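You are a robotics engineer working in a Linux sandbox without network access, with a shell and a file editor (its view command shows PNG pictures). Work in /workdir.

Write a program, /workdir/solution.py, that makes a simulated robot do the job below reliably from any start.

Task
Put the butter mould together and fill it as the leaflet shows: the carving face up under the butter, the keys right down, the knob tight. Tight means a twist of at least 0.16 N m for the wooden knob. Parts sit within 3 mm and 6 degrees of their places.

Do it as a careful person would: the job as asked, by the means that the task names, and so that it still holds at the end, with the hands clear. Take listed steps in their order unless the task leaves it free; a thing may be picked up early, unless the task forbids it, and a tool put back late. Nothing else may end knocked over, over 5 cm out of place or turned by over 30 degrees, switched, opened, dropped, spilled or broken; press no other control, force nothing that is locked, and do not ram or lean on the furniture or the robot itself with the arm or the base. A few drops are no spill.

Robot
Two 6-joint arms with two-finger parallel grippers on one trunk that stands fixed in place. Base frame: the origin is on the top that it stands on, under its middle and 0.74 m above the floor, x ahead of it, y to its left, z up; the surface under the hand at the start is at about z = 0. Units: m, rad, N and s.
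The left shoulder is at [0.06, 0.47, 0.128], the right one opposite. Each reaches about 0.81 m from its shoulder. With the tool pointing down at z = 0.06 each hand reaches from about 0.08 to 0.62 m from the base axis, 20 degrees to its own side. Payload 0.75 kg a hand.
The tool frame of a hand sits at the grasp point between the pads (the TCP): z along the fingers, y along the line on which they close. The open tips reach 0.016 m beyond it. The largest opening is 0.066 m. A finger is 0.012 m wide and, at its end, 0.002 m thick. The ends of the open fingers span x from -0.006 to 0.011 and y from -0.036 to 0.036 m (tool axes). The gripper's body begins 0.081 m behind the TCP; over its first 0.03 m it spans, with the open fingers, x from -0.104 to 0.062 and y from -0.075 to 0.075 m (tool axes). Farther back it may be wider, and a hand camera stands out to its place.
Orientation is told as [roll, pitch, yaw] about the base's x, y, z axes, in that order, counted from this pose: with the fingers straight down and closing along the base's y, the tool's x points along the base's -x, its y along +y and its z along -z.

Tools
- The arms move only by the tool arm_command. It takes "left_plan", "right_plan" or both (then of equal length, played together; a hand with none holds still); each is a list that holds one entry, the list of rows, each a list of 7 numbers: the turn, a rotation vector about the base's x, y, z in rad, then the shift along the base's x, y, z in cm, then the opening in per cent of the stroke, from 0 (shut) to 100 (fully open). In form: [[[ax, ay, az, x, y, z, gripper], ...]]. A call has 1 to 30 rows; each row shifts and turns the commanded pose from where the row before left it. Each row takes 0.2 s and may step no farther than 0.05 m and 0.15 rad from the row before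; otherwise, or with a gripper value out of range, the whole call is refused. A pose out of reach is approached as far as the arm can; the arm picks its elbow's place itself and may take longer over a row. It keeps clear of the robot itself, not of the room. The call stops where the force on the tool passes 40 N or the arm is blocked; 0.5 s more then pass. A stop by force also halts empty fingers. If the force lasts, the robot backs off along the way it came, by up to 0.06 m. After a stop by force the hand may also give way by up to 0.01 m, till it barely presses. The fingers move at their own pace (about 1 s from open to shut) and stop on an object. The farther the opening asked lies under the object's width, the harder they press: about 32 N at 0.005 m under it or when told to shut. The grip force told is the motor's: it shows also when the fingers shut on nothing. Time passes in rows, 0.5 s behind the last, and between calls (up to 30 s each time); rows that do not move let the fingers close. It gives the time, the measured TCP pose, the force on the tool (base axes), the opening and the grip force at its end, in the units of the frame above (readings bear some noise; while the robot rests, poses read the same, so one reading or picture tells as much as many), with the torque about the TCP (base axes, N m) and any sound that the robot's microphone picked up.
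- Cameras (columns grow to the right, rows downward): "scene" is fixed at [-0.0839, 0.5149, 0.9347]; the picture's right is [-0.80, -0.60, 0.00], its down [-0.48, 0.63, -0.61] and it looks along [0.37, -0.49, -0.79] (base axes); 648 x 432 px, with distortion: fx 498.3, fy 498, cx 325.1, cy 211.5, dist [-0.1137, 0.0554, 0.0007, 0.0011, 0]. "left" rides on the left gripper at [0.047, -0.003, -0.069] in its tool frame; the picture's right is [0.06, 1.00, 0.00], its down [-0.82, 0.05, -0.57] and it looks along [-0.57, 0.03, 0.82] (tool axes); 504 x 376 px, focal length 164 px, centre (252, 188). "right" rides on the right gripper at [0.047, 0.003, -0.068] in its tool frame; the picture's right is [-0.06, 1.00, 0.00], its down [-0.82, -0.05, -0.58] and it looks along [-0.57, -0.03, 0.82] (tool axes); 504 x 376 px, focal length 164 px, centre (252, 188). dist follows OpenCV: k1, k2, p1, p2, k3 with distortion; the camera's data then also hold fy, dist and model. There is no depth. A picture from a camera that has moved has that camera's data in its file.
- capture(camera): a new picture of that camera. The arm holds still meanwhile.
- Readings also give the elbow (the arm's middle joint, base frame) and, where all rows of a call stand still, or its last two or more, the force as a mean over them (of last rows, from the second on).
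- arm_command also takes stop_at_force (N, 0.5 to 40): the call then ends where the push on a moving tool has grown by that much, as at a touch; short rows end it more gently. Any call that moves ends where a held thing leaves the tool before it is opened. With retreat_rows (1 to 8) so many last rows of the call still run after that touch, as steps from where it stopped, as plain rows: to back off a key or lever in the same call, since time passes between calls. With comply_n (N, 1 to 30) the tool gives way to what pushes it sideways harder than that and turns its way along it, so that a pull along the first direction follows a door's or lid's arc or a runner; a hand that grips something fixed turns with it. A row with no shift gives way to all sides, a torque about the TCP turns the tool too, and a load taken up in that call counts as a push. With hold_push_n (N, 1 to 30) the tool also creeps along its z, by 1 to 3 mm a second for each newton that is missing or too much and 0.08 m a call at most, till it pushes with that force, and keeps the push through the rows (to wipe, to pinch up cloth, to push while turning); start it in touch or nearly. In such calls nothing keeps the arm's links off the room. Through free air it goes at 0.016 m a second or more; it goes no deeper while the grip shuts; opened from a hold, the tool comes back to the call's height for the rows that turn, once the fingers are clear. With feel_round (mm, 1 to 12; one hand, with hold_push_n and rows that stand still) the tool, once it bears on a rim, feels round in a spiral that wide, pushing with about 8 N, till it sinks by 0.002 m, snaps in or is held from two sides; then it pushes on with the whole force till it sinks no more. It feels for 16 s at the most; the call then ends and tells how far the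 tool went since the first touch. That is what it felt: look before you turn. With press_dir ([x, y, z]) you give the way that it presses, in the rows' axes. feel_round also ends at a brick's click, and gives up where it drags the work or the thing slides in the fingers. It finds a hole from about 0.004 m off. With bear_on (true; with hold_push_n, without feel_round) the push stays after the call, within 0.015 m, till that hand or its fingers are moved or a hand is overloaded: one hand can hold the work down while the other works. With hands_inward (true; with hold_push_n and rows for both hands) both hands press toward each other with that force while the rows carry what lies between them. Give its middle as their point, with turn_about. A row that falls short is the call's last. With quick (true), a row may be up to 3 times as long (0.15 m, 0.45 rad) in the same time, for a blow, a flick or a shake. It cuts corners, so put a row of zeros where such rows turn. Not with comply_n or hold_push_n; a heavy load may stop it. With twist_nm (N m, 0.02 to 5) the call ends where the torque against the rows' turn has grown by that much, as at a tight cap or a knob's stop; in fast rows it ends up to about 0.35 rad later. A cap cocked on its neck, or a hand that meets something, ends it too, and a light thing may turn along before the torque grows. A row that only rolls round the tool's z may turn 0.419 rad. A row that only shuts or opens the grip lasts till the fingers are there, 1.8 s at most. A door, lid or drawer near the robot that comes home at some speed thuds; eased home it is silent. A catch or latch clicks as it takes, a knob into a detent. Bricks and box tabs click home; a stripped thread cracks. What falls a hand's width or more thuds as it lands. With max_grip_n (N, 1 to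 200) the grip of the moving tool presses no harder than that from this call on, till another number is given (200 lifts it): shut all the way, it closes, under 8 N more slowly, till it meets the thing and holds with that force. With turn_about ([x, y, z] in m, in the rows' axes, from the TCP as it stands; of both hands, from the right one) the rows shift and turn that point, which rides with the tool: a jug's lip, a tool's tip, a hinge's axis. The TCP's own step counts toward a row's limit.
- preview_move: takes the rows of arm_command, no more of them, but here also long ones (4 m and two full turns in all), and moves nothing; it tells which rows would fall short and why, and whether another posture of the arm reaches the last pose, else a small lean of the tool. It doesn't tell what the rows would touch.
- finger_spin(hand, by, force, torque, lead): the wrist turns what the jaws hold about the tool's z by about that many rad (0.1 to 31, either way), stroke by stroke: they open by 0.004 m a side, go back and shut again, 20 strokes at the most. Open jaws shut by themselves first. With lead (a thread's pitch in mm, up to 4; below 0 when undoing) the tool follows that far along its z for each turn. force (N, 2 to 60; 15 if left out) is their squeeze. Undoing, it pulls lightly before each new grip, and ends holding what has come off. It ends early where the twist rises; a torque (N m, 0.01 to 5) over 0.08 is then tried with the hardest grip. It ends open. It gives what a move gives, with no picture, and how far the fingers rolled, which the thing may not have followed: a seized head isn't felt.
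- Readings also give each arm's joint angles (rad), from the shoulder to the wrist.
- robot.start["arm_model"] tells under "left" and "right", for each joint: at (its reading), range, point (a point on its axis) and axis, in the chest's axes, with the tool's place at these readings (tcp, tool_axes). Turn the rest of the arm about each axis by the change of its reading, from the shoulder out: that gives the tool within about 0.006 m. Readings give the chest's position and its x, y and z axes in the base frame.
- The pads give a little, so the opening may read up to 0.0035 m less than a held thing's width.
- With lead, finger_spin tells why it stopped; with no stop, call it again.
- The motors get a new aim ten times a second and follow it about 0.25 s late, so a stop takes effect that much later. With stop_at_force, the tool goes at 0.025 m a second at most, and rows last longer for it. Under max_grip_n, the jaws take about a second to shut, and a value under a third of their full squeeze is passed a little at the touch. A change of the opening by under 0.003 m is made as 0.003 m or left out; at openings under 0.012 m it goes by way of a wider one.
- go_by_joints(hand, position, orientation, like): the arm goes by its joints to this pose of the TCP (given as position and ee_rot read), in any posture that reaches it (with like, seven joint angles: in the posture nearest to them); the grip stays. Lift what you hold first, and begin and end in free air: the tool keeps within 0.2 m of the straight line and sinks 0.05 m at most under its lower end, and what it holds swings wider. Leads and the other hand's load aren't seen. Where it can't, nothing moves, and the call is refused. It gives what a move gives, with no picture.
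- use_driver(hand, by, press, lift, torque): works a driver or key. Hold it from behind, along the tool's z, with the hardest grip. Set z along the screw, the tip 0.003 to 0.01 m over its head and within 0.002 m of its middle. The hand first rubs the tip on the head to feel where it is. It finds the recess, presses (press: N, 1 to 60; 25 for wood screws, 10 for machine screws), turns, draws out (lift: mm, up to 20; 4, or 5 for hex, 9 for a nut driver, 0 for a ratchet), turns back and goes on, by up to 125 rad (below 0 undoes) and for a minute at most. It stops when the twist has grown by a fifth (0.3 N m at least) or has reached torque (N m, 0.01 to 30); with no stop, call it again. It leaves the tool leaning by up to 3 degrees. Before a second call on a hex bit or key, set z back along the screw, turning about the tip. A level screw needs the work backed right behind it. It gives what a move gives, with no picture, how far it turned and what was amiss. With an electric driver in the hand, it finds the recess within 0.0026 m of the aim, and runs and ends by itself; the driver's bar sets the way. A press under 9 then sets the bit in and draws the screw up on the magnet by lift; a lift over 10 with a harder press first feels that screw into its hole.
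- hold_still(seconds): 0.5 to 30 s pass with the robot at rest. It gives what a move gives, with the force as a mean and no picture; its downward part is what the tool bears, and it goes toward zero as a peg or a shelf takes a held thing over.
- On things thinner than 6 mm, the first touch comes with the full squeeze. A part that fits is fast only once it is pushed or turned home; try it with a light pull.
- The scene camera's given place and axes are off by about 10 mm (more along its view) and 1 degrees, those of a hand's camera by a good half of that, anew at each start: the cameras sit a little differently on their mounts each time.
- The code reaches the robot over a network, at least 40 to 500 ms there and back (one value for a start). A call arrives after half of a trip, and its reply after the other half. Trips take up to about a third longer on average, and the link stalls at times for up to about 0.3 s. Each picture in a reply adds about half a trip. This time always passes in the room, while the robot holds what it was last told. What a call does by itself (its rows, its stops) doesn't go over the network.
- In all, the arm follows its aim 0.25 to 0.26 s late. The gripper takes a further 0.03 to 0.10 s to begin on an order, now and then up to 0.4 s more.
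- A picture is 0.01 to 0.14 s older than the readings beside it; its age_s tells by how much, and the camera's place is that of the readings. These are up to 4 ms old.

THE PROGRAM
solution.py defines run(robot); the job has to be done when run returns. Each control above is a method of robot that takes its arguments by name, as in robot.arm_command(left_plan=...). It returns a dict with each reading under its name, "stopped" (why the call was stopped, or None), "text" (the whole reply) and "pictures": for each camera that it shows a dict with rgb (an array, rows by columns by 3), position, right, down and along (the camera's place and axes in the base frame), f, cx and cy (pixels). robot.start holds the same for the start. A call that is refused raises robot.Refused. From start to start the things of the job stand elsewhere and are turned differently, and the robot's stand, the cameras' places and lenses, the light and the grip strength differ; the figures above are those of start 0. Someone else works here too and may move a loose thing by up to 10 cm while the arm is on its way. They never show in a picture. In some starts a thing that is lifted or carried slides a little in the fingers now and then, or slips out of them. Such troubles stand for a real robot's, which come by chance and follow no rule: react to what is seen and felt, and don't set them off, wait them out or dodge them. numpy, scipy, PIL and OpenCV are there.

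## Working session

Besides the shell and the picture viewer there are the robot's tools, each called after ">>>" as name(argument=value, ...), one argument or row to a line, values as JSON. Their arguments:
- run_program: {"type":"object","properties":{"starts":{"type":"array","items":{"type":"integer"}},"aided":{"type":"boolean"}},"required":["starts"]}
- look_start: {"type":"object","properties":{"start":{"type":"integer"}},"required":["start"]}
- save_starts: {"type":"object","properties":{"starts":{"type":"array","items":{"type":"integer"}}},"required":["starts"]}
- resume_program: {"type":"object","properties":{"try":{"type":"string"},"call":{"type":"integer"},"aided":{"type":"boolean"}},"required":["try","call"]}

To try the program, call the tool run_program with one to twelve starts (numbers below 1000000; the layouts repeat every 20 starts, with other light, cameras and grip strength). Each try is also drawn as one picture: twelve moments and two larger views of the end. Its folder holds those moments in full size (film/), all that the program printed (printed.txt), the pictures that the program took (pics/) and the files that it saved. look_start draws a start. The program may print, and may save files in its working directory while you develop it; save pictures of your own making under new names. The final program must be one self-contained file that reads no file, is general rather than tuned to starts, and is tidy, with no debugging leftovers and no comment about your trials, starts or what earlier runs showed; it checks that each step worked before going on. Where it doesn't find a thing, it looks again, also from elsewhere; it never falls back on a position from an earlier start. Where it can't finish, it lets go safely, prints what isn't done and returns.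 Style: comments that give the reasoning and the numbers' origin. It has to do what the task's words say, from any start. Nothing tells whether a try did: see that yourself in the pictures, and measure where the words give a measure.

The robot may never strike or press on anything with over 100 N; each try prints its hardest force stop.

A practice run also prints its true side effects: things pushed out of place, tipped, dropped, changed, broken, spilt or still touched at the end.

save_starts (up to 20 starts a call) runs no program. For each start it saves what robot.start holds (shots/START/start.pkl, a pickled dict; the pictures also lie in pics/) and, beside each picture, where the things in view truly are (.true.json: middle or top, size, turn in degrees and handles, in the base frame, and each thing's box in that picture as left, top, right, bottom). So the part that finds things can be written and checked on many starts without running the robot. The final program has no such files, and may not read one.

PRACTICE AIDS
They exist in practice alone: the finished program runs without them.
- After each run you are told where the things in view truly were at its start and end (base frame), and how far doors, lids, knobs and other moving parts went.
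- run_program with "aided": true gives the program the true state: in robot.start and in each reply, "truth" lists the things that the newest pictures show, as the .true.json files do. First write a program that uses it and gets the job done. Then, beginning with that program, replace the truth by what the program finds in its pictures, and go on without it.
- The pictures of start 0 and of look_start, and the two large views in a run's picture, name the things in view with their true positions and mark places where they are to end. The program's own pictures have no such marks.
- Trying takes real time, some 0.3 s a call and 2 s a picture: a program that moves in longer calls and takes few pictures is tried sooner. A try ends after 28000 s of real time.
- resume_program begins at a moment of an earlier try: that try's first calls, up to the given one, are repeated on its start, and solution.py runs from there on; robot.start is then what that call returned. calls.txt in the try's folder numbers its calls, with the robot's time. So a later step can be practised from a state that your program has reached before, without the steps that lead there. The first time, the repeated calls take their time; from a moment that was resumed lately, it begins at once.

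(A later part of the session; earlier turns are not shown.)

```bash
cd /workdir; ls; ls dev; wc -l dev/g_*.py; cat dev/g_geom.py dev/g_shape.py dev/g_models.py
```

```text
all.txt
dev
pics
runs
shots
solution.py
start0
base0.py
build.py
c1.py
c2.py
g_bench.py
g_geom.py
g_hand.py
g_models.py
g_shape.py
g_vision.py
lay.py
lib.py
mounts.pkl
sheet.py
t1.py
t2.py
t3.py
t4.py
t5.py
t6.py
t7.py
t8.py
t9.py
viewT.pkl
x_survey.py
  116 dev/g_bench.py
  110 dev/g_geom.py
  193 dev/g_hand.py
   60 dev/g_models.py
  134 dev/g_shape.py
  184 dev/g_vision.py
  797 total
import copy

import cv2
import numpy as np
from scipy.linalg import block_diag
from scipy.spatial import ConvexHull
from scipy.spatial.transform import Rotation

MM = 1e-3
DEG = np.pi / 180
X, Y, Z = np.eye(3)
DOWN = np.diag([-1.0, 1.0, -1.0])  # the tool's axes when its roll, pitch and yaw read zero


# ---------------------------------------------------------------- poses (4 x 4 matrices)

def rot(vector):
    return cv2.Rodrigues(np.asarray(vector, float))[0]


def rotvec(R):
    return Rotation.from_matrix(R).as_rotvec()


def pose(p=(0, 0, 0), R=None, yaw=0.0):
    T = np.eye(4)
    T[:3, :3] = rot(Z * yaw) if R is None else R
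    T[:3, 3] = p
    return T


def inv(T):
    return pose(-T[:3, :3].T @ T[:3, 3], T[:3, :3].T)


def apply(T, points):
    return np.asarray(points) @ T[:3, :3].T + T[:3, 3]


def nudged(T, step):
    """T shifted by step[:3] and turned about its own origin by step[3:], in the outer axes."""
    return pose(T[:3, 3] + step[:3], rot(step[3:]) @ T[:3, :3])


def shifted(T, d):
    return pose(T[:3, 3] + d, T[:3, :3])


def gap(A, B):
    """The step for which nudged(B, step) is A."""
    return np.r_[A[:3, 3] - B[:3, 3], rotvec(A[:3, :3] @ B[:3, :3].T)]


def yaw_of(T):
    return np.arctan2(T[1, 0], T[0, 0])


def wrap(angle, period=2 * np.pi):
    return (angle + period / 2) % period - period / 2


def unit(v):
    return v / np.linalg.norm(v, axis=-1, keepdims=True)


def norm(v):
    return float(np.linalg.norm(v))


def spread(shift, turn, axes=np.eye(3)):
    """A pose's covariance from standard deviations in mm and degrees: one number, or one for each axis."""
    both = np.kron(np.eye(2), axes)
    return both * np.r_[np.ones(3) * shift * MM, np.ones(3) * turn * DEG] ** 2 @ both.T


class Chain:
    """One arm's kinematics, from the model that the robot gives."""
    USED = [0, 1, 3, 4, 5, 6]  # the third of the seven listed joints has no travel

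    def __init__(self, start, side):
        model = start["arm_model"][side]
        chest = np.array([0, 0, start["chest position"][2]])
        self.at = np.array(model["at"])[self.USED]
        self.range = np.array(model["range"])[self.USED]
        self.point = np.array(model["point"])[self.USED] + chest
        self.axis = unit(np.array(model["axis"])[self.USED])
        axes = Rotation.from_matrix(np.array(model["tool_axes"]).T).as_matrix()
        self.tool = pose(model["tcp"] + chest, axes)

    def forward(self, q):
        """The tool's pose and its Jacobian (rows: shift, then turn)."""
        T, axes, points = np.eye(4), [], []
        for a, c, angle in zip(self.axis, self.point, q - self.at):
            axes.append(T[:3, :3] @ a)
            points.append(apply(T, c))
            R = rot(a * angle)
            T = T @ pose(c - R @ c, R)
        T = T @ self.tool
        return T, np.c_[np.cross(axes, T[:3, 3] - points), axes].T

    def inverse(self, T, q):
        """The joint angles near q that put the tool at T, or None."""
        for _ in range(25):
            now, J = self.forward(q)
            miss = gap(T, now)
            if norm(miss[:3]) < 1e-5 and norm(miss[3:]) < 1e-4:
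                return q
            step = np.linalg.solve(J.T @ J + 1e-5 * np.eye(6), J.T @ miss)
            q = q + step * min(1.0, 0.35 / np.abs(step).max())
        return None


# ---------------------------------------------------------------- shapes

def box(x, y, z):
    """The corners of a box, in mm; a single number stands for that much to either side."""
    spans = [(-s, s) if np.isscalar(s) else s for s in (x, y, z)]
    return np.array([[a, b, c] for a in spans[0] for b in spans[1] for c in spans[2]], float)


def slab(outline, half):
    """An outline of (x, z) points, drawn out along y."""
    return np.array([[x, y, z] for x, z in outline for y in (-half, half)], float)


def turned(profile, sides=24):
    """A turned piece from (radius, z) points."""
    angles = np.arange(sides) * 2 * np.pi / sides
    return np.array([[r * np.cos(a), r * np.sin(a), z] for r, z in profile for a in angles])


def rounded(x, y, radius, levels):
    """A plate with round corners; levels are (inset, z) pairs."""
    angles = np.linspace(0, np.pi / 2, 5)
    return np.array([[sx * (x - radius + (radius - inset) * np.cos(a)),
                      sy * (y - radius + (radius - inset) * np.sin(a)), z]
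                     for inset, z in levels for sx in (-1, 1) for sy in (-1, 1) for a in angles])


def rectangle(x, y, z):
    c = box(x, y, (z, z))[[0, 2, 6, 4]]
    return [(c[i], c[(i + 1) % 4]) for i in range(4)]


class Solid:
    """A convex piece: the points x with normal . x + offset <= 0 for all its faces."""

    def __init__(self, corners):
        self.hull = ConvexHull(corners)
        planes = np.unique(self.hull.equations.round(7), axis=0)
        self.normal, self.offset = planes[:, :3], planes[:, 3]
        self.centre = corners.mean(0)
        self.radius = np.linalg.norm(corners - self.centre, axis=1).max()

    def depth(self, points):
        """How far inside the points lie (below zero: at least that far outside)."""
        return -(points @ self.normal.T + self.offset).max(1)

    def edges(self):
        h = self.hull
        for i, neighbours in enumerate(h.neighbors):
            for k, j in enumerate(neighbours):
                if j > i and h.equations[i, :3] @ h.equations[j, :3] < 0.99999:
                    a, b = h.points[np.delete(h.simplices[i], k)]
                    yield a, b, h.equations[i, :3], h.equations[j, :3]

    def hides(self, eye, points):
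        """Which lines of sight pass through the piece, shrunk a little so that it spares its own edges."""
        ray = points - eye
        along = np.clip(ray @ (self.centre - eye) / (ray * ray).sum(1), 0, 1)
        near = np.linalg.norm(eye + along[:, None] * ray - self.centre, axis=1) < self.radius
        if near.any():
            slope = ray[near] @ self.normal.T + 1e-12
            cut = -(self.normal @ eye + self.offset + 0.1 * MM) / slope
            enter = np.where(slope < 0, cut, 0).max(1)
            leave = np.where(slope > 0, cut, 1).min(1)
            near[near] = np.maximum(enter, 0) < np.minimum(leave, 1)
        return near


class Shape:
    """A rigid thing made of convex pieces (mm), with a point on each mm of its edges.

    marks are edges that lie in an upward face: the rim of a shallow slot, a sheet of paper.
    """

    def __init__(self, *pieces, marks=()):
        self.solids = [Solid(p * MM) for p in pieces]
        corners = np.vstack(pieces) * MM
        self.centre = (corners.min(0) + corners.max(0)) / 2
        self.radius = np.linalg.norm(corners - self.centre, axis=1).max()
        runs = [self._run(a * MM, b * MM, Z, Z, 1.0) for a, b in marks]
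        for solid in self.solids:
            others = [s for s in self.solids if s is not solid]
            for a, b, n1, n2 in solid.edges():
                # Where faces meet at under 40 degrees, the edge shows only as an outline.
                run = self._run(a, b, n1, n2, float(n1 @ n2 < np.cos(40 * DEG)))
                # An edge is gone where another piece lies against one of its faces.
                free = np.ones(len(run), bool)
                for face, other_face in ((n1, n2), (n2, n1)):
                    probe = run[:, :3] + 0.05 * MM * (face - unit(other_face - face * (n1 @ n2)))
                    for other in others:
                        free &= other.depth(probe) < 0
                runs.append(run[free])
        table = np.vstack(runs)
        self.points, self.steps, self.n1, self.n2 = (table[:, i:i + 3] for i in (0, 3, 6, 9))
        self.crease = table[:, 12] > 0

    @staticmethod
    def _run(a, b, n1, n2, crease):
        count = max(1, round(norm(b - a) / MM))
        points = a + np.outer((np.arange(count) + 0.5) / count, b - a)
        return np.c_[points, np.tile(np.r_[(b - a) / count, n1, n2, crease], (count, 1))]

    def depth(self, points):
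        return np.max([s.depth(points) for s in self.solids], axis=0)

    def hides(self, eye, points):
        hidden = np.zeros(len(points), bool)
        for solid in self.solids:
            hidden |= solid.hides(eye, points)
        return hidden


class Body:
    """A shape at a pose in the base frame."""

    def __init__(self, shape, T, name=""):
        self.shape, self.T, self.name = shape, T, name

    def hides(self, eye, points):
        back = inv(self.T)
        return self.shape.hides(apply(back, eye), apply(back, points))

    def depth(self, points):
        return self.shape.depth(apply(inv(self.T), points))


def clearance(a, b):
    """About how far apart two bodies are; below zero, how deep they run into each other."""
    apart = norm(apply(a.T, a.shape.centre) - apply(b.T, b.shape.centre)) - a.shape.radius - b.shape.radius
    if apart > 0.03:
        return apart
    return -max(p.depth(apply(q.T, q.shape.points[::3])).max() for p, q in ((a, b), (b, a)))


# ---------------------------------------------------------------- the kit
# Sizes in mm, measured in close pictures. Each part's origin is the middle of its underside,
# and its axes are those that it has in the finished mould, whose length runs along y.

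SLOT_Y = 59.0
PLINTH = Shape(box(90, 110, (0, 22)),
               marks=[e for s in (-1, 1) for e in rectangle(28.6, (s * SLOT_Y - 9.6, s * SLOT_Y + 9.6), 22)])


def _end_board():
    pieces = [box(28, 9, (0, 70))]
    for s in (-1, 1):
        z = (29, 50)
        pieces += [box((s * 28, s * 39), 9, z), box((s * 55, s * 64), 9, z),
                   box((s * 39, s * 55), (4, 9), z), box((s * 39, s * 55), (-9, -4), z)]
    return Shape(*pieces)


def _side_board():
    pieces = [box(6, 90, (0, 20)), box(6, 90, (43, 62)), box(6, 49.4, (20, 43))]
    return Shape(*pieces, *[box(6, (s * 68.6, s * 90), (20, 43)) for s in (-1, 1)])


END_BOARD, SIDE_BOARD = _end_board(), _side_board()
KEY = Shape(slab([(-9.5, 0), (3, 0), (5, 35), (-9.5, 35)], 3.5),
            slab([(-9.5, 35), (9.5, 35), (9.5, 66.5), (8, 70), (4, 72), (-9.5, 72)], 3.5))
BLOCK = Shape(box(27.3, 49.4, (0, 12)))
BUTTER = Shape(rounded(26, 48, 4, [(4, 0), (1.2, 1.2), (0, 4), (0, 34), (1.2, 36.8), (4, 38)]))
PRESSER = Shape(box(27, 49, (0, 10.8)), turned([(11, 10.8), (11, 34)]), turned([(4, 34), (4, 44)], 12))
KNOB = Shape(turned([(10, 0), (10, 13)]), turned([(10, 13), (17, 17), (18, 22), (18, 28), (16, 32), (10, 33)]))
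# One tray holds the side boards between rails; the other has holders for the keys and a sheet of paper.
RAILS = [(-100, 70), (-15, 70)]
HOLDERS = [(-112.3, y) for y in (125.1, 65.1, 5.1, -54.9)]
_TRAY = rounded(165, 175, 10, [(0, 0), (0, 10)])
MOULD_TRAY = Shape(_TRAY, *[box((x + s * 6.5, x + s * 13), (y - 40, y + 40), (10, 22))
                            for x, y in RAILS for s in (-1, 1)])
BUTTER_TRAY = Shape(_TRAY, *[box((x - 15.2, x + 8.7), (y - 9.7, y + 9.7), (10, 32)) for x, y in HOLDERS],
                    marks=rectangle((-40, 45.7), (24.4, 150.5), 10))
LEAFLET = Shape(slab([(0, 0), (124, 265), (193, 0)], 210))


# The gripper, in the tool's axes. The fingers were measured in the hands' pictures, with y counted
# from their gripping faces; they lean inward and touch a thing only with the last few mm.
TIP = np.array([3.2, 0, 16.3]) * MM  # between the middles of the fingers' ends
STROKE = 66 * MM


def _fingers(*pieces):
    return [Shape(*[np.vstack(p) * [1, s, 1] for p in pieces]) for s in (-1, 1)]


_END = box((-1.7, 8.2), (0, 1.55), (16.3, 16.3))
FINGERTIPS = _fingers([_END, box((-18.3, 17.4), (4.5, 22.1), (-30, -30))])
FINGERS = _fingers([_END, box((-29, 23.4), (7.5, 35.4), (-60, -60))],
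                   [box((-22, 21), (6, 27), (-40, -40)), box((-29, 26), (7, 45), (-47, -80))])
# The gripper's body as the robot's description gives it, and a 42 mm housing behind the camera's lens.
PALM = Shape(box((-104, 62), 75, (-160, -81)),
             slab([(64, -57), (30, -81), (43, -100), (77, -76)], 24))
```

```bash
cd /workdir; cat dev/g_vision.py dev/g_hand.py
```

```text
# ---------------------------------------------------------------- fitting shapes to pictures

class View:
    """A hand camera's picture; T is the camera's pose (right, down, along), which fits refine."""

    def __init__(self, picture):
        self.f, self.centre = picture["f"], np.array([picture["cx"], picture["cy"]]) - 0.5
        axes = np.array([picture["right"], picture["down"], picture["along"]]).T
        self.T = self.told = pose(picture["position"], Rotation.from_matrix(axes).as_matrix())
        self.load(np.asarray(picture["rgb"]))

    def load(self, rgb):
        self.rgb, self.size = rgb, np.array(rgb.shape[1::-1])
        self.blind = np.zeros(rgb.shape[:2], bool)  # where the fingers are
        # Wood on wood differs more in hue than in brightness, so the hue counts extra.
        mix = np.array([[1 / 3, 1 / 3, 1 / 3], [0.9, -0.9, 0], [0.45, 0.45, -0.9]], np.float32)
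        colour = cv2.GaussianBlur(rgb.astype(np.float32) @ mix.T, (0, 0), 0.7)
        self.gx = cv2.Scharr(colour, cv2.CV_32F, 1, 0) / 32
        self.gy = cv2.Scharr(colour, cv2.CV_32F, 0, 1) / 32

    def project(self, points):
        local = (points - self.T[:3, 3]) @ self.T[:3, :3]
        depth = np.maximum(local[..., 2:], 1e-4)
        return self.f * local[..., :2] / depth + self.centre, local[..., 2]

    def rays(self, uv):
        return np.c_[(uv - self.centre) / self.f, np.ones(len(uv))] @ self.T[:3, :3].T

    def shows(self, uv, depth):
        inside = (depth > 0.015) & np.all((uv > 3) & (uv < self.size - 4), axis=-1)
        pixel = np.where(inside[..., None], uv + 0.5, 0).astype(int)
        return inside & ~self.blind[pixel[..., 1], pixel[..., 0]]

    def contrast(self, uv, normal):
        """The colour's slope across the edges, less a part of its slope along them."""
        where = uv.astype(np.float32)
        gx, gy = (cv2.remap(g, where, None, cv2.INTER_LINEAR) for g in (self.gx, self.gy))
        nx, ny = normal[..., :1], normal[..., 1:]
        across, along = gx * nx + gy * ny, gy * nx - gx * ny
        return np.sqrt(np.maximum((across ** 2).sum(-1) - (along ** 2).sum(-1), 0))


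class Edges:
    """The edge points of a body that a view shows, about `spacing` pixels apart."""

    def __init__(self, view, body, others=(), spacing=2.5):
        self.view, self.body = view, body
        s, eye = body.shape, view.T[:3, 3]
        to_eye = apply(inv(body.T), eye) - s.points
        front1, front2 = (s.n1 * to_eye).sum(1) > 0, (s.n2 * to_eye).sum(1) > 0
        index = np.flatnonzero((front1 != front2) | (front1 & s.crease))
        uv, depth = view.project(apply(body.T, s.points[index]))
        step = view.project(apply(body.T, s.points[index] + s.steps[index]))[0] - uv
        shown = view.shows(uv, depth)
        length = np.cumsum(np.linalg.norm(step, axis=1) * shown)
        keep = np.flatnonzero(shown & (np.diff(np.floor(length / spacing), prepend=0) > 0))
        for other in (body, *others):
            if len(keep):
                keep = keep[~other.hides(eye, apply(body.T, s.points[index[keep]]))]
        self.index, self.uv = index[keep], uv[keep]
        self.local = s.points[self.index]
        self.normal = unit(step[keep] @ np.array([[0.0, 1], [-1, 0]]))
        self.outline = (front1 != front2)[self.index]

    def __len__(self):
        return len(self.index)

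    def search(self, reach):
        """Notes up to four places across each edge point where the picture has an edge."""
        offsets = np.arange(-reach - 1, reach + 1.1, 0.5)
        uv = self.uv[:, None] + offsets[:, None] * self.normal[:, None]
        c = self.view.contrast(uv, self.normal[:, None])
        before, peak, after = c[:, :-2], c[:, 1:-1], c[:, 2:]
        is_peak = (peak > before) & (peak >= after) & self.view.shows(uv[:, 1:-1], np.ones(peak.shape))
        place = offsets[1:-1] + 0.25 * (after - before) / np.maximum(2 * peak - before - after, 1e-6)
        # Grain and noise give slopes of 1 to 2 grey levels a pixel, true edges 4 and more.
        weight = is_peak * peak ** 2 / (peak ** 2 + 4.0 ** 2) * (1 + peak / 20)
        best = np.argsort(-weight, axis=1)[:, :4]
        self.found, self.weight = (np.take_along_axis(a, best, 1) for a in (place, weight))

    def misses(self, sigma):
        """For each point: how far (px) the picture's edge lies off, and how surely it is that edge."""
        world = apply(self.body.T, self.local)
        uv, depth = self.view.project(world)
        off = self.found - ((uv - self.uv) * self.normal).sum(1)[:, None]
        share = self.weight * np.exp(-0.5 * (off / sigma) ** 2)
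        total = share.sum(1) + 1e-9
        # How the point moves along its normal as it is shifted in the base frame.
        lean = -((uv - self.view.centre) * self.normal).sum(1)
        slope = np.c_[self.view.f * self.normal, lean] / depth[:, None] @ self.view.T[:3, :3].T
        return (share * off).sum(1) / total, total / (total + 0.2), slope, world


def support(views, bodies, hiding=()):
    """The share of the bodies' edge points that have an edge of the picture within about a pixel."""
    sure = [np.zeros(10)]  # a handful of points proves nothing
    for view in views:
        for body in bodies:
            edges = Edges(view, body, [o for o in (*bodies, *hiding) if o is not body])
            if len(edges):
                edges.search(2)
                sure.append(edges.misses(0.8)[1])
    return float(np.concatenate(sure).mean())


def fit(views, bodies, free, reach=6, hiding=(), shake=None):
    """Moves the free views and bodies till the bodies' edges lie on those of the pictures.

    free maps each to the covariance of its present pose. reach is how far off (px) the edges may
    lie. With shake, a random generator, the fit sets out from a random pose. Returns the new covariances.
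    """
    slot = {item: slice(6 * i, 6 * i + 6) for i, item in enumerate(free)}
    start = {item: item.T for item in free}
    prior = block_diag(*map(np.linalg.inv, free.values()))
    if shake is not None:
        for item, doubt in free.items():
            item.T = nudged(item.T, shake.multivariate_normal(np.zeros(6), doubt))
    for reach in np.geomspace(max(reach, 2), 2, int(np.log2(max(reach, 2)) + 0.5)):
        seen = [Edges(v, b, [o for o in (*bodies, *hiding) if o is not b], max(2.5, reach / 2))
                for v in views for b in bodies if v in free or b in free]
        seen = [e for e in seen if len(e)]
        for e in seen:
            e.search(reach)
        for sigma in np.geomspace(reach / 2, max(0.5, reach / 5), 4).repeat(2):
            H = prior.copy()
            g = prior @ np.concatenate([gap(start[item], item.T) for item in free])
            for e in seen:
                off, sure, slope, world = e.misses(sigma)
                J = np.zeros((len(e), len(prior)))
                for item, sign in ((e.body, 1), (e.view, -1)):
                    if item in slot:
                        J[:, slot[item]] = sign * np.c_[slope, np.cross(world - item.T[:3, 3], slope)]
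                # Neighbouring points share their errors, so each counts as twice as noisy.
                weighted = J.T * (sure / (2 * sigma) ** 2)
                H += weighted @ J
                g += weighted @ off
            step = np.linalg.solve(H, g)
            for item in free:
                item.T = nudged(item.T, step[slot[item]])
    covariance = np.linalg.inv(H)
    return {item: covariance[slot[item], slot[item]] for item in free}


def likely_poses(shape, views, centre, radius, z, yaws, slack, count=4):
    """The best upright poses of a shape within radius of centre, by how its upper rims match edges.

    The pictures are laid onto the level of each rim, where only things of that height line up in all.
    slack is how many cells an edge may lie off.
    """
    cell, turns = 2 * MM, 12
    rim = np.flatnonzero(((shape.n1[:, 2] > 0.6) != (shape.n2[:, 2] > 0.6)) | (shape.n1 == shape.n2).all(1))
    rim = rim[np.abs(shape.steps[rim, 2]) < 1e-9]
    rim = rim[::max(1, len(rim) // 150)]
    margin = int(np.linalg.norm(shape.points[:, :2], axis=1).max() / cell) + 2
    inner = int(radius / cell)
    axis = np.arange(-inner - margin, inner + margin + 1) * cell
    evidence = {}
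    for level in np.unique(shape.points[rim, 2].round(4)):
        ground = np.dstack(np.broadcast_arrays(centre[0] + axis[:, None], centre[1] + axis, z + level))
        total, weight = np.full((turns, *ground.shape[:2]), 0.05), 0.25
        for view in views:
            uv, depth = view.project(ground)
            shown = view.shows(uv, depth)
            along_x, along_y = (view.project(ground + d * MM)[0] - uv for d in (X, Y))
            weight = weight + shown
            for k, angle in enumerate(np.arange(turns) * np.pi / turns):
                way = np.cos(angle) * along_x + np.sin(angle) * along_y
                c = view.contrast(uv, unit(way[..., ::-1] * [1, -1] + 1e-9)) * shown
                total[k] += cv2.dilate(c ** 2 / (c ** 2 + 6.0 ** 2), np.ones((2 * slack + 1,) * 2))
        evidence[level] = (total / weight).astype(np.float32)
    scores = np.zeros((len(yaws), 2 * inner + 1, 2 * inner + 1), np.float32)
    for score, yaw in zip(scores, yaws):
        for point, step in zip(apply(pose(yaw=yaw), shape.points[rim]), shape.steps[rim]):
            k = round((np.arctan2(step[1], step[0]) + yaw) * turns / np.pi) % turns
            i, j = margin + np.round(point[:2] / cell).astype(int)
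            score += evidence[point[2].round(4)][k, i:i + len(score), j:j + len(score)]
    poses = []
    for _ in range(count):
        k, i, j = np.unravel_index(scores.argmax(), scores.shape)
        poses.append(pose([centre[0] + (i - inner) * cell, centre[1] + (j - inner) * cell, z], yaw=yaws[k]))
        scores[:, max(i - 5, 0):i + 6, max(j - 5, 0):j + 6] = 0
    return poses


# ---------------------------------------------------------------- the arms

class Trouble(Exception):
    """A step has not worked."""


class Hand:
    """An arm with its gripper and camera. Its methods take true poses, not those that the robot tells.

    The told ones are off by several mm and degrees. Offsets of the six joints, of the arm's base and
    of the camera on its mount explain that to about 0.3 mm; they are learnt from every picture.
    """
    # Friction holds each joint till its aim is about this far ahead (rad; measured by reversing them).
    PLAY = np.array([2.5, 16, 8, 3.5, 4, 2.5]) * 1e-3
    JOINT_DOUBT = np.diag(np.r_[np.array([2, 1, 1, 3, 2.5, 1.5]) * DEG, np.array([12, 12, 5]) * MM] ** 2)

    def __init__(self, robot, side):
        self.robot, self.side = robot, side
        self.sign = 1 if side == "left" else -1
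        self.chain = Chain(robot.start, side)
        self.errors = np.zeros(15)  # joints, base, mount
        self.doubt = block_diag(self.JOINT_DOUBT, spread(7, 0.8))
        self.leftover = np.zeros(6)  # what the newest picture showed beyond the errors
        self.sag = np.zeros(6)  # how far the joints rest from their aim, friction aside
        self.opening = STROKE
        self._read(robot.start)
        self.aim = self.q
        self.lenses = [inv(self.chain.forward(self.q)[0]) @ View(robot.start["pictures"][side]).told]

    # ------------------------------------------------------------ where the hand is

    def _read(self, reply):
        told = pose(reply[self.side + "_position"],
                    Rotation.from_euler("xyz", reply[self.side + "_ee_rot"]).as_matrix() @ DOWN)
        # The joints' own readings are rounded more coarsely than the pose.
        self.q = self._joints(told, np.array(reply[self.side + "_joint angles"])[Chain.USED])
        self.width = reply[self.side + "_grip_width"]

    def _joints(self, told, near):
        q = self.chain.inverse(told, near)
        return near if q is None else q

    @property
    def lens(self):
        """The camera's told pose in the tool's frame."""
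        first = self.lenses[0]
        return nudged(first, np.median([gap(T, first) for T in self.lenses], axis=0))

    @property
    def mount(self):
        """The camera's true pose in the tool's frame."""
        return nudged(self.lens, self.errors[9:])

    def tool(self, q):
        return shifted(self.chain.forward(q + self.errors[:6])[0], self.errors[6:9])

    @property
    def T(self):
        return nudged(self.tool(self.q), self.leftover)

    def solve(self, T, near=None):
        """The joint readings at which the tool is at T, or None if the arm cannot work there."""
        target = shifted(nudged(T, -self.leftover), -self.errors[6:9])
        if near is None:
            out = target[:3, 3] - 0.2 * target[:3, 2] - self.chain.point[1]
            heading = np.arctan2(out[1], out[0])
            near = np.array([heading * self.chain.axis[0, 2], 0.2, 1.3, 0, 1.5, 0])
            twist = (inv(self.chain.forward(near)[0]) @ target)[:2, 0]
            near[5] = np.arctan2(twist[1], twist[0]) * np.sign(self.chain.axis[5] @ self.chain.tool[:3, 2])
        q = self.chain.inverse(target, near + self.errors[:6])
        if q is None:
            return None
        q = wrap(q - self.errors[:6])
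        inside = np.all((q > self.chain.range[:, 0] + 0.03) & (q < self.chain.range[:, 1] - 0.03))
        # With the elbow or the wrist almost straight, small steps need large turns of the joints.
        return q if inside and q[2] > 0.3 and q[4] > 0.2 else None

    # ------------------------------------------------------------ moving

    def _follow(self, path, rest=3, **options):
        """Leads the joints through path. The rows of rest let the soft arm catch up."""
        rows, last = [], self.chain.forward(self.aim)[0]
        for q in path:
            self.aim = q + self.sag + self.PLAY * np.tanh((q - self.q) / 0.004)
            T = self.chain.forward(self.aim)[0]
            step = gap(T, last)
            parts = int(max(norm(step[:3]) / 0.048, norm(step[3:]) / 0.145)) + 1
            rows += [np.r_[step[3:], 100 * step[:3]] / parts] * parts
            last = T
        self._send(rows + [np.zeros(6)] * rest, **options)
        ahead = self.aim - self.q - self.sag
        self.sag = self.sag + ahead - np.clip(ahead, -self.PLAY, self.PLAY)

    def _send(self, rows, **options):
        rows = [[*map(float, row), float(100 * self.opening / STROKE)] for row in rows]
        for i in range(0, len(rows), 30):
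            reply = self.robot.arm_command(**{self.side + "_plan": [rows[i:i + 30]]}, **options)
            self._read(reply)
            if reply["stopped"]:
                self.aim = self.q
                raise Trouble(f"the {self.side} arm was stopped: {reply['stopped']}")

    def travel(self, T):
        """Swings to T joint by joint, which stays in reach; both ends must be clear of everything."""
        goal = self.solve(T)
        if goal is None:
            raise Trouble(f"the {self.side} arm cannot reach {T[:3, 3].round(2)}")
        count = int(max(norm(gap(T, self.T)[:3]) / 0.025, np.abs(goal - self.q).max() / 0.11)) + 2
        heights = self.T[2, 3], T[2, 3]
        path = []
        for share in (1 - np.cos(np.pi * np.arange(1, count + 1) / count)) / 2:
            q = self.q + share * (goal - self.q)
            # The swing may dip below the straight line; the shoulder makes up for that.
            dip = np.interp(share, (0, 1), heights) - self.tool(q)[2, 3]
            q[1] += max(dip, 0) / self.chain.forward(q)[1][2, 1] * (share < 1)
            path.append(q)
        self._follow(path)

    def move(self, T, pace=0.012, rest=3, **options):
        """Goes straight to T, by about pace in each row."""
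        here, step = self.T, gap(T, self.T)
        count = int(max(norm(step[:3]) / pace, norm(step[3:]) / 0.1)) + 1
        path = [self.q]
        for i in range(count):
            path.append(self.solve(nudged(here, step * (i + 1) / count), path[-1]))
            if path[-1] is None:
                raise Trouble(f"the {self.side} arm cannot reach {T[:3, 3].round(2)}")
        self._follow(path[1:], rest, **options)

    def grip(self, opening, **options):
        self.opening = min(opening, STROKE)
        self._send([np.zeros(6)] * 2, **options)

    # ------------------------------------------------------------ seeing

    def fingers(self, T, width, shapes=FINGERS):
        return [Body(shape, T @ pose(Y * s * width / 2)) for s, shape in zip((-1, 1), shapes)]

    def capture(self):
        view = View(self.robot.capture(camera=self.side)["pictures"][self.side])
        self.lenses.append(inv(self.chain.forward(self.q)[0]) @ view.told)
        # The arm creeps on after a move, so the picture's own pose is the newer reading.
        view.q = self.q = self._joints(view.told @ inv(self.lens), self.q)
        view.width = self.width
        return view

    def mask(self, view):
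        """Marks where the fingers hide the room."""
        v, u = np.mgrid[2:view.size[1]:4, 2:view.size[0]:4]
        mount, was, view.T = self.mount, view.T, self.mount
        far = mount[:3, 3] + 0.2 * view.rays(np.c_[u.ravel(), v.ravel()])
        view.T = was
        hidden = np.any([f.hides(mount[:3, 3], far) for f in self.fingers(np.eye(4), view.width)], axis=0)
        hidden = cv2.resize(hidden.reshape(u.shape).astype(np.float32), tuple(view.size)) > 0.3
        hidden[320:] = True  # the fingers' carriage
        view.blind = cv2.dilate(hidden.astype(np.uint8), np.ones((5, 5))) > 0

    def find_mount(self, views, shake):
        """Finds how the camera sits, from where it sees the open fingers."""
        # The room changes from picture to picture, so the brightest of each pixel leaves only them dark.
        grey = np.sort([v.rgb.mean(2) for v in views], axis=0)[-2].clip(0, 110)
        view = copy.copy(views[0])
        view.load(np.dstack([grey] * 3))
        tips, tries = self.fingers(np.eye(4), view.width, FINGERTIPS), []
        for attempt in range(8):
            view.T = self.lens
            doubt = fit([view], tips, {view: self.doubt[9:, 9:]}, 24, shake=shake if attempt else None)[view]
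            tries.append((support([view], tips), view.T, doubt))
        score, T, doubt = max(tries, key=lambda t: t[0])
        self.errors[9:], self.doubt[9:, 9:] = gap(T, self.lens), doubt + spread(0.4, 0.15)
        return score

    def expect(self, view):
        """Puts the view where the errors say it is. Returns how it depends on them, and its covariance."""
        tool, J = self.chain.forward(view.q + self.errors[:6])
        view.T = shifted(tool, self.errors[6:9]) @ self.mount
        J[:3] += np.cross(J[3:].T, tool[:3, :3] @ self.mount[:3, 3]).T
        H = np.c_[J, np.eye(6, 3), np.kron(np.eye(2), tool[:3, :3])]
        return H, H @ self.doubt @ H.T + spread(0.5, 0.15)

    def learn(self, view, doubt):
        """Corrects the errors by the view's fitted pose, which has this covariance (a Kalman step)."""
        seen = view.T
        H, expected = self.expect(view)
        gain = self.doubt @ H.T @ np.linalg.inv(expected)
        self.errors = self.errors + gain @ gap(seen, view.T)
        self.doubt = self.doubt - gain @ (expected - doubt) @ gain.T
        # The errors drift with posture and load, so old pictures must slowly lose their say.
        self.doubt[:9, :9] += self.JOINT_DOUBT * 0.015 ** 2
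        view.T = seen
        self.leftover = gap(seen @ inv(self.mount), self.tool(view.q))
```

```bash
cd /workdir; cat dev/g_bench.py dev/x_survey.py dev/lib.py dev/t9.py dev/build.py
```

```text
# ---------------------------------------------------------------- where everything is

STANDING = spread([4, 4, 0.01], [0.01, 0.01, 3])  # a thing that stands flat at a known height
LYING = spread([5, 5, 3], [1.5, 1.5, 5])  # a loose thing, which may also rest on a tray's edge
MATCH = 0.5  # right fits have a support of 0.6 to 0.9, wrong ones under 0.4
TRAY_TOP = 10 * MM
# Places (x, distance to the hand's own side, z, yaw) from which a hand sees all of its half of the table.
OUTLOOKS = [(0.32, 0.10, 0.22, 0), (0.33, 0.12, 0.19, -90), (0.33, 0.22, 0.19, 90), (0.39, 0.25, 0.19, 0),
            (0.27, 0.27, 0.20, 0), (0.36, 0.28, 0.19, -90), (0.36, 0.46, 0.19, -90), (0.40, 0.42, 0.19, 0),
            (0.27, 0.46, 0.20, 0)]


class Bench:
    """The things on the table, and the hands whose cameras keep track of them."""

    def __init__(self, robot):
        self.left, self.right = self.hands = Hand(robot, "left"), Hand(robot, "right")
        self.bodies = []
        self.shake = np.random.default_rng(0)

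    def add(self, shape, T, name):
        self.bodies.append(Body(shape, T, name))
        return self.bodies[-1]

    def register(self, hand, view, unsure=(), hiding=()):
        """Finds the view's true pose from the things that it shows, and lets the hand learn from it."""
        known = [b for b in self.bodies if b not in unsure and b not in hiding]
        expected = hand.expect(view)[1]
        told, sigma = view.T, np.sqrt(np.diag(expected))
        reach = 3 + 2.5 * view.f * (sigma[3:].max() + sigma[:3].max() / 0.2)
        tries = []
        for attempt in range(1 if reach < 12 else 6):
            view.T = told
            doubt = fit([view], known, {view: expected}, min(reach, 24), [*unsure, *hiding],
                        self.shake if attempt else None)[view]
            tries.append((support([view], known, [*unsure, *hiding]), view.T, doubt))
        view.score, view.T, doubt = max(tries, key=lambda t: t[0])
        if view.score < MATCH:
            view.T = told
            return False
        hand.learn(view, doubt)
        return True

    def find(self, shape, views, centre, radius, yaws, levels, doubt=LYING, ignore=None):
        """The best match for a shape that runs into no known thing, with its support."""
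        others = [b for b in self.bodies if b is not ignore]
        best = 0.0, None
        for z in levels:
            for T in likely_poses(shape, views, centre, radius, z, yaws, 1):
                body = Body(shape, T)
                fit(views, [body], {body: doubt}, 5, others)
                if all(clearance(body, other) > -4 * MM for other in others):
                    best = max(best, (support(views, [body], others), body.T), key=lambda t: t[0])
        return best

    def find_plinth(self, views):
        """The first fix, made while the cameras' poses are still several degrees off."""
        tries = []
        for hand in self.hands:
            for view in views[hand][:2]:
                expected = hand.expect(view)[1]
                told = view.T
                for T in likely_poses(PLINTH, [view], (0.33, 0), 0.2, 0, np.arange(-20, 21, 5) * DEG, 3, 3):
                    view.T, body = told, Body(PLINTH, T)
                    fit([view], [body], {view: expected, body: STANDING * 10 ** 2}, 16)
                    tries.append((support([view], [body]), body.T))
        score, T = max(tries, key=lambda t: t[0])
        if score < MATCH:
            raise Trouble("the plinth was not found")
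        self.plinth = self.add(PLINTH, T, "plinth")

    def map_table(self, views):
        for hand in self.hands:
            hand.find_mount(views[hand], self.shake)
            for view in views[hand]:
                hand.mask(view)
        first_doubt = {hand: hand.doubt.copy() for hand in self.hands}
        self.find_plinth(views)
        self.trays = []
        for hand, shape in zip(self.hands, (MOULD_TRAY, BUTTER_TRAY)):
            good = [v for v in views[hand][:2] if self.register(hand, v)]
            score, T = self.find(shape, good, apply(self.plinth.T, hand.sign * 0.3 * Y), 0.1,
                                 yaw_of(self.plinth.T) + np.arange(-10, 11) * DEG, [0], STANDING)
            if score < 0.4:
                raise Trouble(f"the {hand.side} tray was not found")
            self.trays.append(self.add(shape, T, "tray"))
        self.sides = [self.add(SIDE_BOARD, self.trays[0].T @ pose(np.r_[p, 10] * MM), "side board") for p in RAILS]
        self.keys = [self.add(KEY, self.trays[1].T @ pose(np.r_[p, 10] * MM), "key") for p in HOLDERS]
        self.leaflet = Body(LEAFLET, self.plinth.T @ pose(0.2 * X), "leaflet")
        every = views[self.left] + views[self.right]
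        for second in (False, True):
            for hand in self.hands:
                hand.doubt = first_doubt[hand].copy() if second else hand.doubt
                for view in views[hand]:
                    self.register(hand, view)
            good = [v for v in every if v.score >= MATCH]
            fit(good, self.bodies, {**{v: spread(1, 0.3) for v in good}, **{b: STANDING for b in self.bodies[1:]}}, 4)
            if not second:
                self.find_loose(views)
        fit(good, [self.leaflet], {self.leaflet: spread([10, 20, 0.01], [0.01, 0.01, 2])}, 16, self.bodies)

    def find_loose(self, views):
        found = []
        for name, shape, side in (("end board", END_BOARD, 0), ("end board", END_BOARD, 0), ("carved block", BLOCK, 0),
                                  ("butter", BUTTER, 1), ("presser", PRESSER, 1), ("knob", KNOB, 1)):
            good = [v for v in views[self.hands[side]] if v.score >= MATCH]
            score, T = self.find(shape, good, self.trays[side].T[:3, 3], 0.26, yaws_of(shape), (0, TRAY_TOP))
            found.append(self.add(shape, T, name))
            found[-1].score = score
        *self.ends, self.block, self.butter, self.presser, self.knob = found


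def yaws_of(shape):
    return [0.0] if shape is KNOB else np.arange(-90, 90, 4) * DEG
import pickle
def run(robot):
    H=[Hand(robot,s) for s in('left','right')];log=[]
    def park(h): h.travel(pose([0.26,h.sign*0.47,0.22],DOWN))
    for h in H: park(h)
    for h in H:
        for x,y,z,yaw in((0.27,0.46,0.20,0),(0.27,0.27,0.20,0),(0.32,0.10,0.22,0),(0.33,0.12,0.19,-90),(0.36,0.28,0.19,-90),(0.36,0.46,0.19,-90),(0.40,0.42,0.19,0),(0.39,0.25,0.19,0),(0.33,0.22,0.19,90)):
            h.travel(pose([x,h.sign*y,z],rot(Z*h.sign*yaw*DEG)@DOWN))
            c=h.capture();log.append(dict(side=h.side,rgb=c.rgb,told=c.told,q=c.q,f=c.f,miss=gap(h.T,pose([x,h.sign*y,z],rot(Z*h.sign*yaw*DEG)@DOWN)),sag=h.sag,lens=h.lens))
        park(h)
    pickle.dump(dict(log=log,start=robot.start),open('log.pkl','wb'))
import pickle,sys,os
for _f in ('g_geom','g_shape','g_models','g_vision','g_hand','g_bench','g_job'):
  if os.path.exists(f'/workdir/dev/{_f}.py'):
    exec(compile(open(f'/workdir/dev/{_f}.py').read(),_f,'exec'))
from PIL import Image,ImageDraw
np.set_printoptions(linewidth=200,suppress=True,precision=2)
def truth_bodies(things):
    out=[]
    M={'mould plinth':PLINTH,'end board':END_BOARD,'side board':SIDE_BOARD,'walnut key':KEY,'carved block':BLOCK,'butter block':BUTTER,'presser plate':PRESSER,'wooden knob':KNOB,'mould board':MOULD_TRAY,'butter board':BUTTER_TRAY}
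    for t in things:
        if t['name'] in M:
            c=t['centre'];out.append(Body(M[t['name']],pose([c[0],c[1],t['foot_top_z'][0]],yaw=(t['yaw']+90)*DEG),t['name']))
    return out
def start_truth(s):
    import json
    return json.load(open(f'/workdir/shots/{s%20}/pics/000_scene.true.json'))['things']
def overlay(view,bodies,scale=2,crop=None,gamma=0.8,sp=2.5,blind=False):
    a=(255*(view.rgb/255.)**gamma).astype(np.uint8)
    if blind: a=np.where(view.blind[...,None],a//2+np.array([60,0,0],np.uint8),a)
    x0,y0,x1,y1=crop or (0,0,*view.size)
    im=Image.fromarray(a).crop((x0,y0,x1,y1)).resize((int((x1-x0)*scale),int((y1-y0)*scale)),Image.BICUBIC);d=ImageDraw.Draw(im)
    for b in bodies:
        e=Edges(view,b,[o for o in bodies if o is not b],sp)
        for (u,v) in (e.uv+0.5-[x0,y0])*scale: d.rectangle([u-0.5,v-0.5,u+0.5,v+0.5],fill=(0,255,255))
    return np.array(im)
def grid(ims,out='/workdir/pics/a.png',cols=2,labels=None):
    H=max(i.shape[0] for i in ims);W=max(i.shape[1] for i in ims)
    im=Image.new('RGB',(W*cols,H*((len(ims)+cols-1)//cols)))
    for i,a in enumerate(ims):
        p=Image.fromarray(a)
        if labels is not None: ImageDraw.Draw(p).text((4,4),str(labels[i]),fill=(255,255,0))
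        im.paste(p,((i%cols)*W,(i//cols)*H))
    im.save(out)
def dark_mask(v):
    g=cv2.GaussianBlur(v.rgb,(0,0),1.5).astype(int)
    m=((g.max(2)<75)&(g[...,0]-g[...,2]<12))|(g.max(2)<35)
    m=cv2.morphologyEx(m.astype(np.uint8),cv2.MORPH_OPEN,np.ones((7,7)))
    n,l=cv2.connectedComponents(m);keep=set(l[:,0])|set(l[:,-1])|set(l[-1]);keep.discard(0)
    return cv2.dilate(np.isin(l,list(keep)).astype(np.uint8),np.ones((7,7)))>0
def load_cams(runs=('007_start1','007_start15','007_start18')):
    out=[]
    for r in runs:
        P=pickle.load(open(f'/workdir/runs/{r}/cams.pkl','rb'));B=truth_bodies(start_truth(P['s']));V=[]
        for e in P['views']:
            v=View(e['pic']);v.T=e['T'];v.blind=dark_mask(v);v.hand=e['hand'];v.sharp=not(P['s']==18 and e['hand']=='left');V.append(v)
        out.append((B,V))
    return out
def ortho(items,o,a,b,ra,rb,px=6,top=6,lift=1.5,tick=10):
    """items: (view, body, all bodies); plane o+u*a+v*b in the body's frame (mm); seen from the side of a x b"""
    o,a,b=(np.array(t,float) for t in(o,a,b));n=np.cross(a,b)
    U,W=np.meshgrid(np.arange(ra[0],ra[1],1/px)+.5/px,np.arange(rb[1],rb[0],-1/px)-.5/px)
    L=(o+U[...,None]*a+W[...,None]*b)*MM;c=[]
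    for v,body,B in items:
        cen=apply(body.T,L.mean((0,1)));d=v.T[:3,3]-cen;cs=unit(d)@body.T[:3,:3]@n
        uv,dep=v.project(apply(body.T,L[::20,::20].reshape(-1,3)))
        if cs>0.25 and v.sharp and v.shows(uv,dep).mean()>0.6: c.append((cs**0.8/norm(d),v,body,B))
    c.sort(key=lambda t:-t[0]);acc=0;wt=1e-9
    for s,v,body,B in c[:top]:
        P=apply(body.T,L);uv,dep=v.project(P);im=cv2.remap(v.rgb.astype(np.float32),uv.astype(np.float32),None,cv2.INTER_CUBIC)
        w=v.shows(uv,dep).astype(np.float32);Ps=apply(body.T,L[::4,::4]+n*lift*MM);hid=np.zeros(Ps.shape[:2],bool)
        for ob in B:
            if ob.shape not in (MOULD_TRAY,BUTTER_TRAY) or body is ob: hid|=ob.hides(v.T[:3,3],Ps.reshape(-1,3)).reshape(hid.shape)
        w=w*(1.001-cv2.resize(hid.astype(np.float32),w.shape[::-1]))*s**4
        acc=acc+im*w[...,None];wt=wt+w
    im=np.clip(acc/wt[...,None],0,255);lo,hi=np.percentile(im,[0.5,99.5]);im=(255*np.clip((im-lo)/(hi-lo),0,1)**0.7).astype(np.uint8)
    p=Image.fromarray(im);d=ImageDraw.Draw(p)
    for u in range(int(np.ceil(ra[0]/tick))*tick,int(ra[1]),tick):
        d.text(((u-ra[0])*px+2,0),str(u),fill=(0,255,255))
        for w in range(int(np.ceil(rb[0]/tick))*tick,int(rb[1]),tick):
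            x,y=(u-ra[0])*px,(rb[1]-w)*px;d.line([x-2,y,x+2,y],fill=(0,255,255));d.line([x,y-2,x,y+2],fill=(0,255,255));d.text((0,y-5),str(w),fill=(0,255,255))
    return np.array(p)
class Fake:
    def __init__(s,start): s.start=start
def fake(s): return Fake(pickle.load(open(f'/workdir/shots/{s%20}/start.pkl','rb')))
def survey_data(run):
    P=pickle.load(open(f'/workdir/runs/{run}/log.pkl','rb'));H={s:Hand(Fake(P['start']),s) for s in('left','right')};V={'left':[],'right':[]}
    for e in P['log']:
        T=e['told'];v=View(dict(rgb=e['rgb'],f=e['f'],cx=252,cy=188,position=T[:3,3],right=T[:3,0],down=T[:3,1],along=T[:3,2]));v.q=e['q'];v.width=0.066;v.hand=H[e['side']];V[e['side']].append(v);H[e['side']].lenses=[e['lens']]
    return P,H,V
exec(open('/workdir/dev/lib.py').read())
import time
for s in map(int,sys.argv[1:]):
    P,H,V=survey_data(f'013_start{s}');t=time.time()
    B=Bench(Fake(P['start']));B.left,B.right=B.hands=H['left'],H['right']
    views={H[k]:[V[k][i] for i in(2,3,8,7,1,4,5,6,0)] for k in H}
    try: B.map_table(views)
    except Trouble as e: print(s,e);continue
    TB=truth_bodies(start_truth(s));A=TB[0].T@inv(B.plinth.T)
    o=f'{s} {time.time()-t:.0f}s plinth {gap(B.plinth.T,TB[0].T)[[0,1,5]]*1000} views {np.min([v.score for k in V for v in V[k]]):.2f} {np.median([v.score for k in V for v in V[k]]):.2f} leaf {(A@B.leaflet.T)[:2,3]*1000-[0,TB[0].T[1,3]*1000]}\n  '
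    for b in B.bodies[-6:]:
        T=A@b.T;tb=min([t for t in TB if t.shape is b.shape],key=lambda t:norm(t.T[:3,3]-T[:3,3]));d=(T[:3,3]-tb.T[:3,3])*1000
        o+=f" {b.name[:4]} {b.score:.2f} {d[0]:.1f},{d[1]:.1f},{d[2]:.1f},{wrap(yaw_of(T)-yaw_of(tb.T),np.pi)/DEG:.1f}°"
    print(o,flush=True)
    pickle.dump(([(v.rgb,v.T,v.blind,v.f) for k in V for v in V[k]],[(b.name,b.T) for b in B.bodies]),open(f'/tmp/sv{s}.pkl','wb'))
import sys,os
parts=['g_geom','g_shape','g_models','g_vision','g_hand','g_bench','g_job']
s=''.join(open(f'/workdir/dev/{p}.py').read() for p in parts if os.path.exists(f'/workdir/dev/{p}.py'))
for extra in sys.argv[1:]: s+='\n\n'+open(f'/workdir/dev/{extra}.py').read()
open('/workdir/solution.py','w').write(s);compile(s,'solution.py','exec');print(s.count('\n'),'lines')
```

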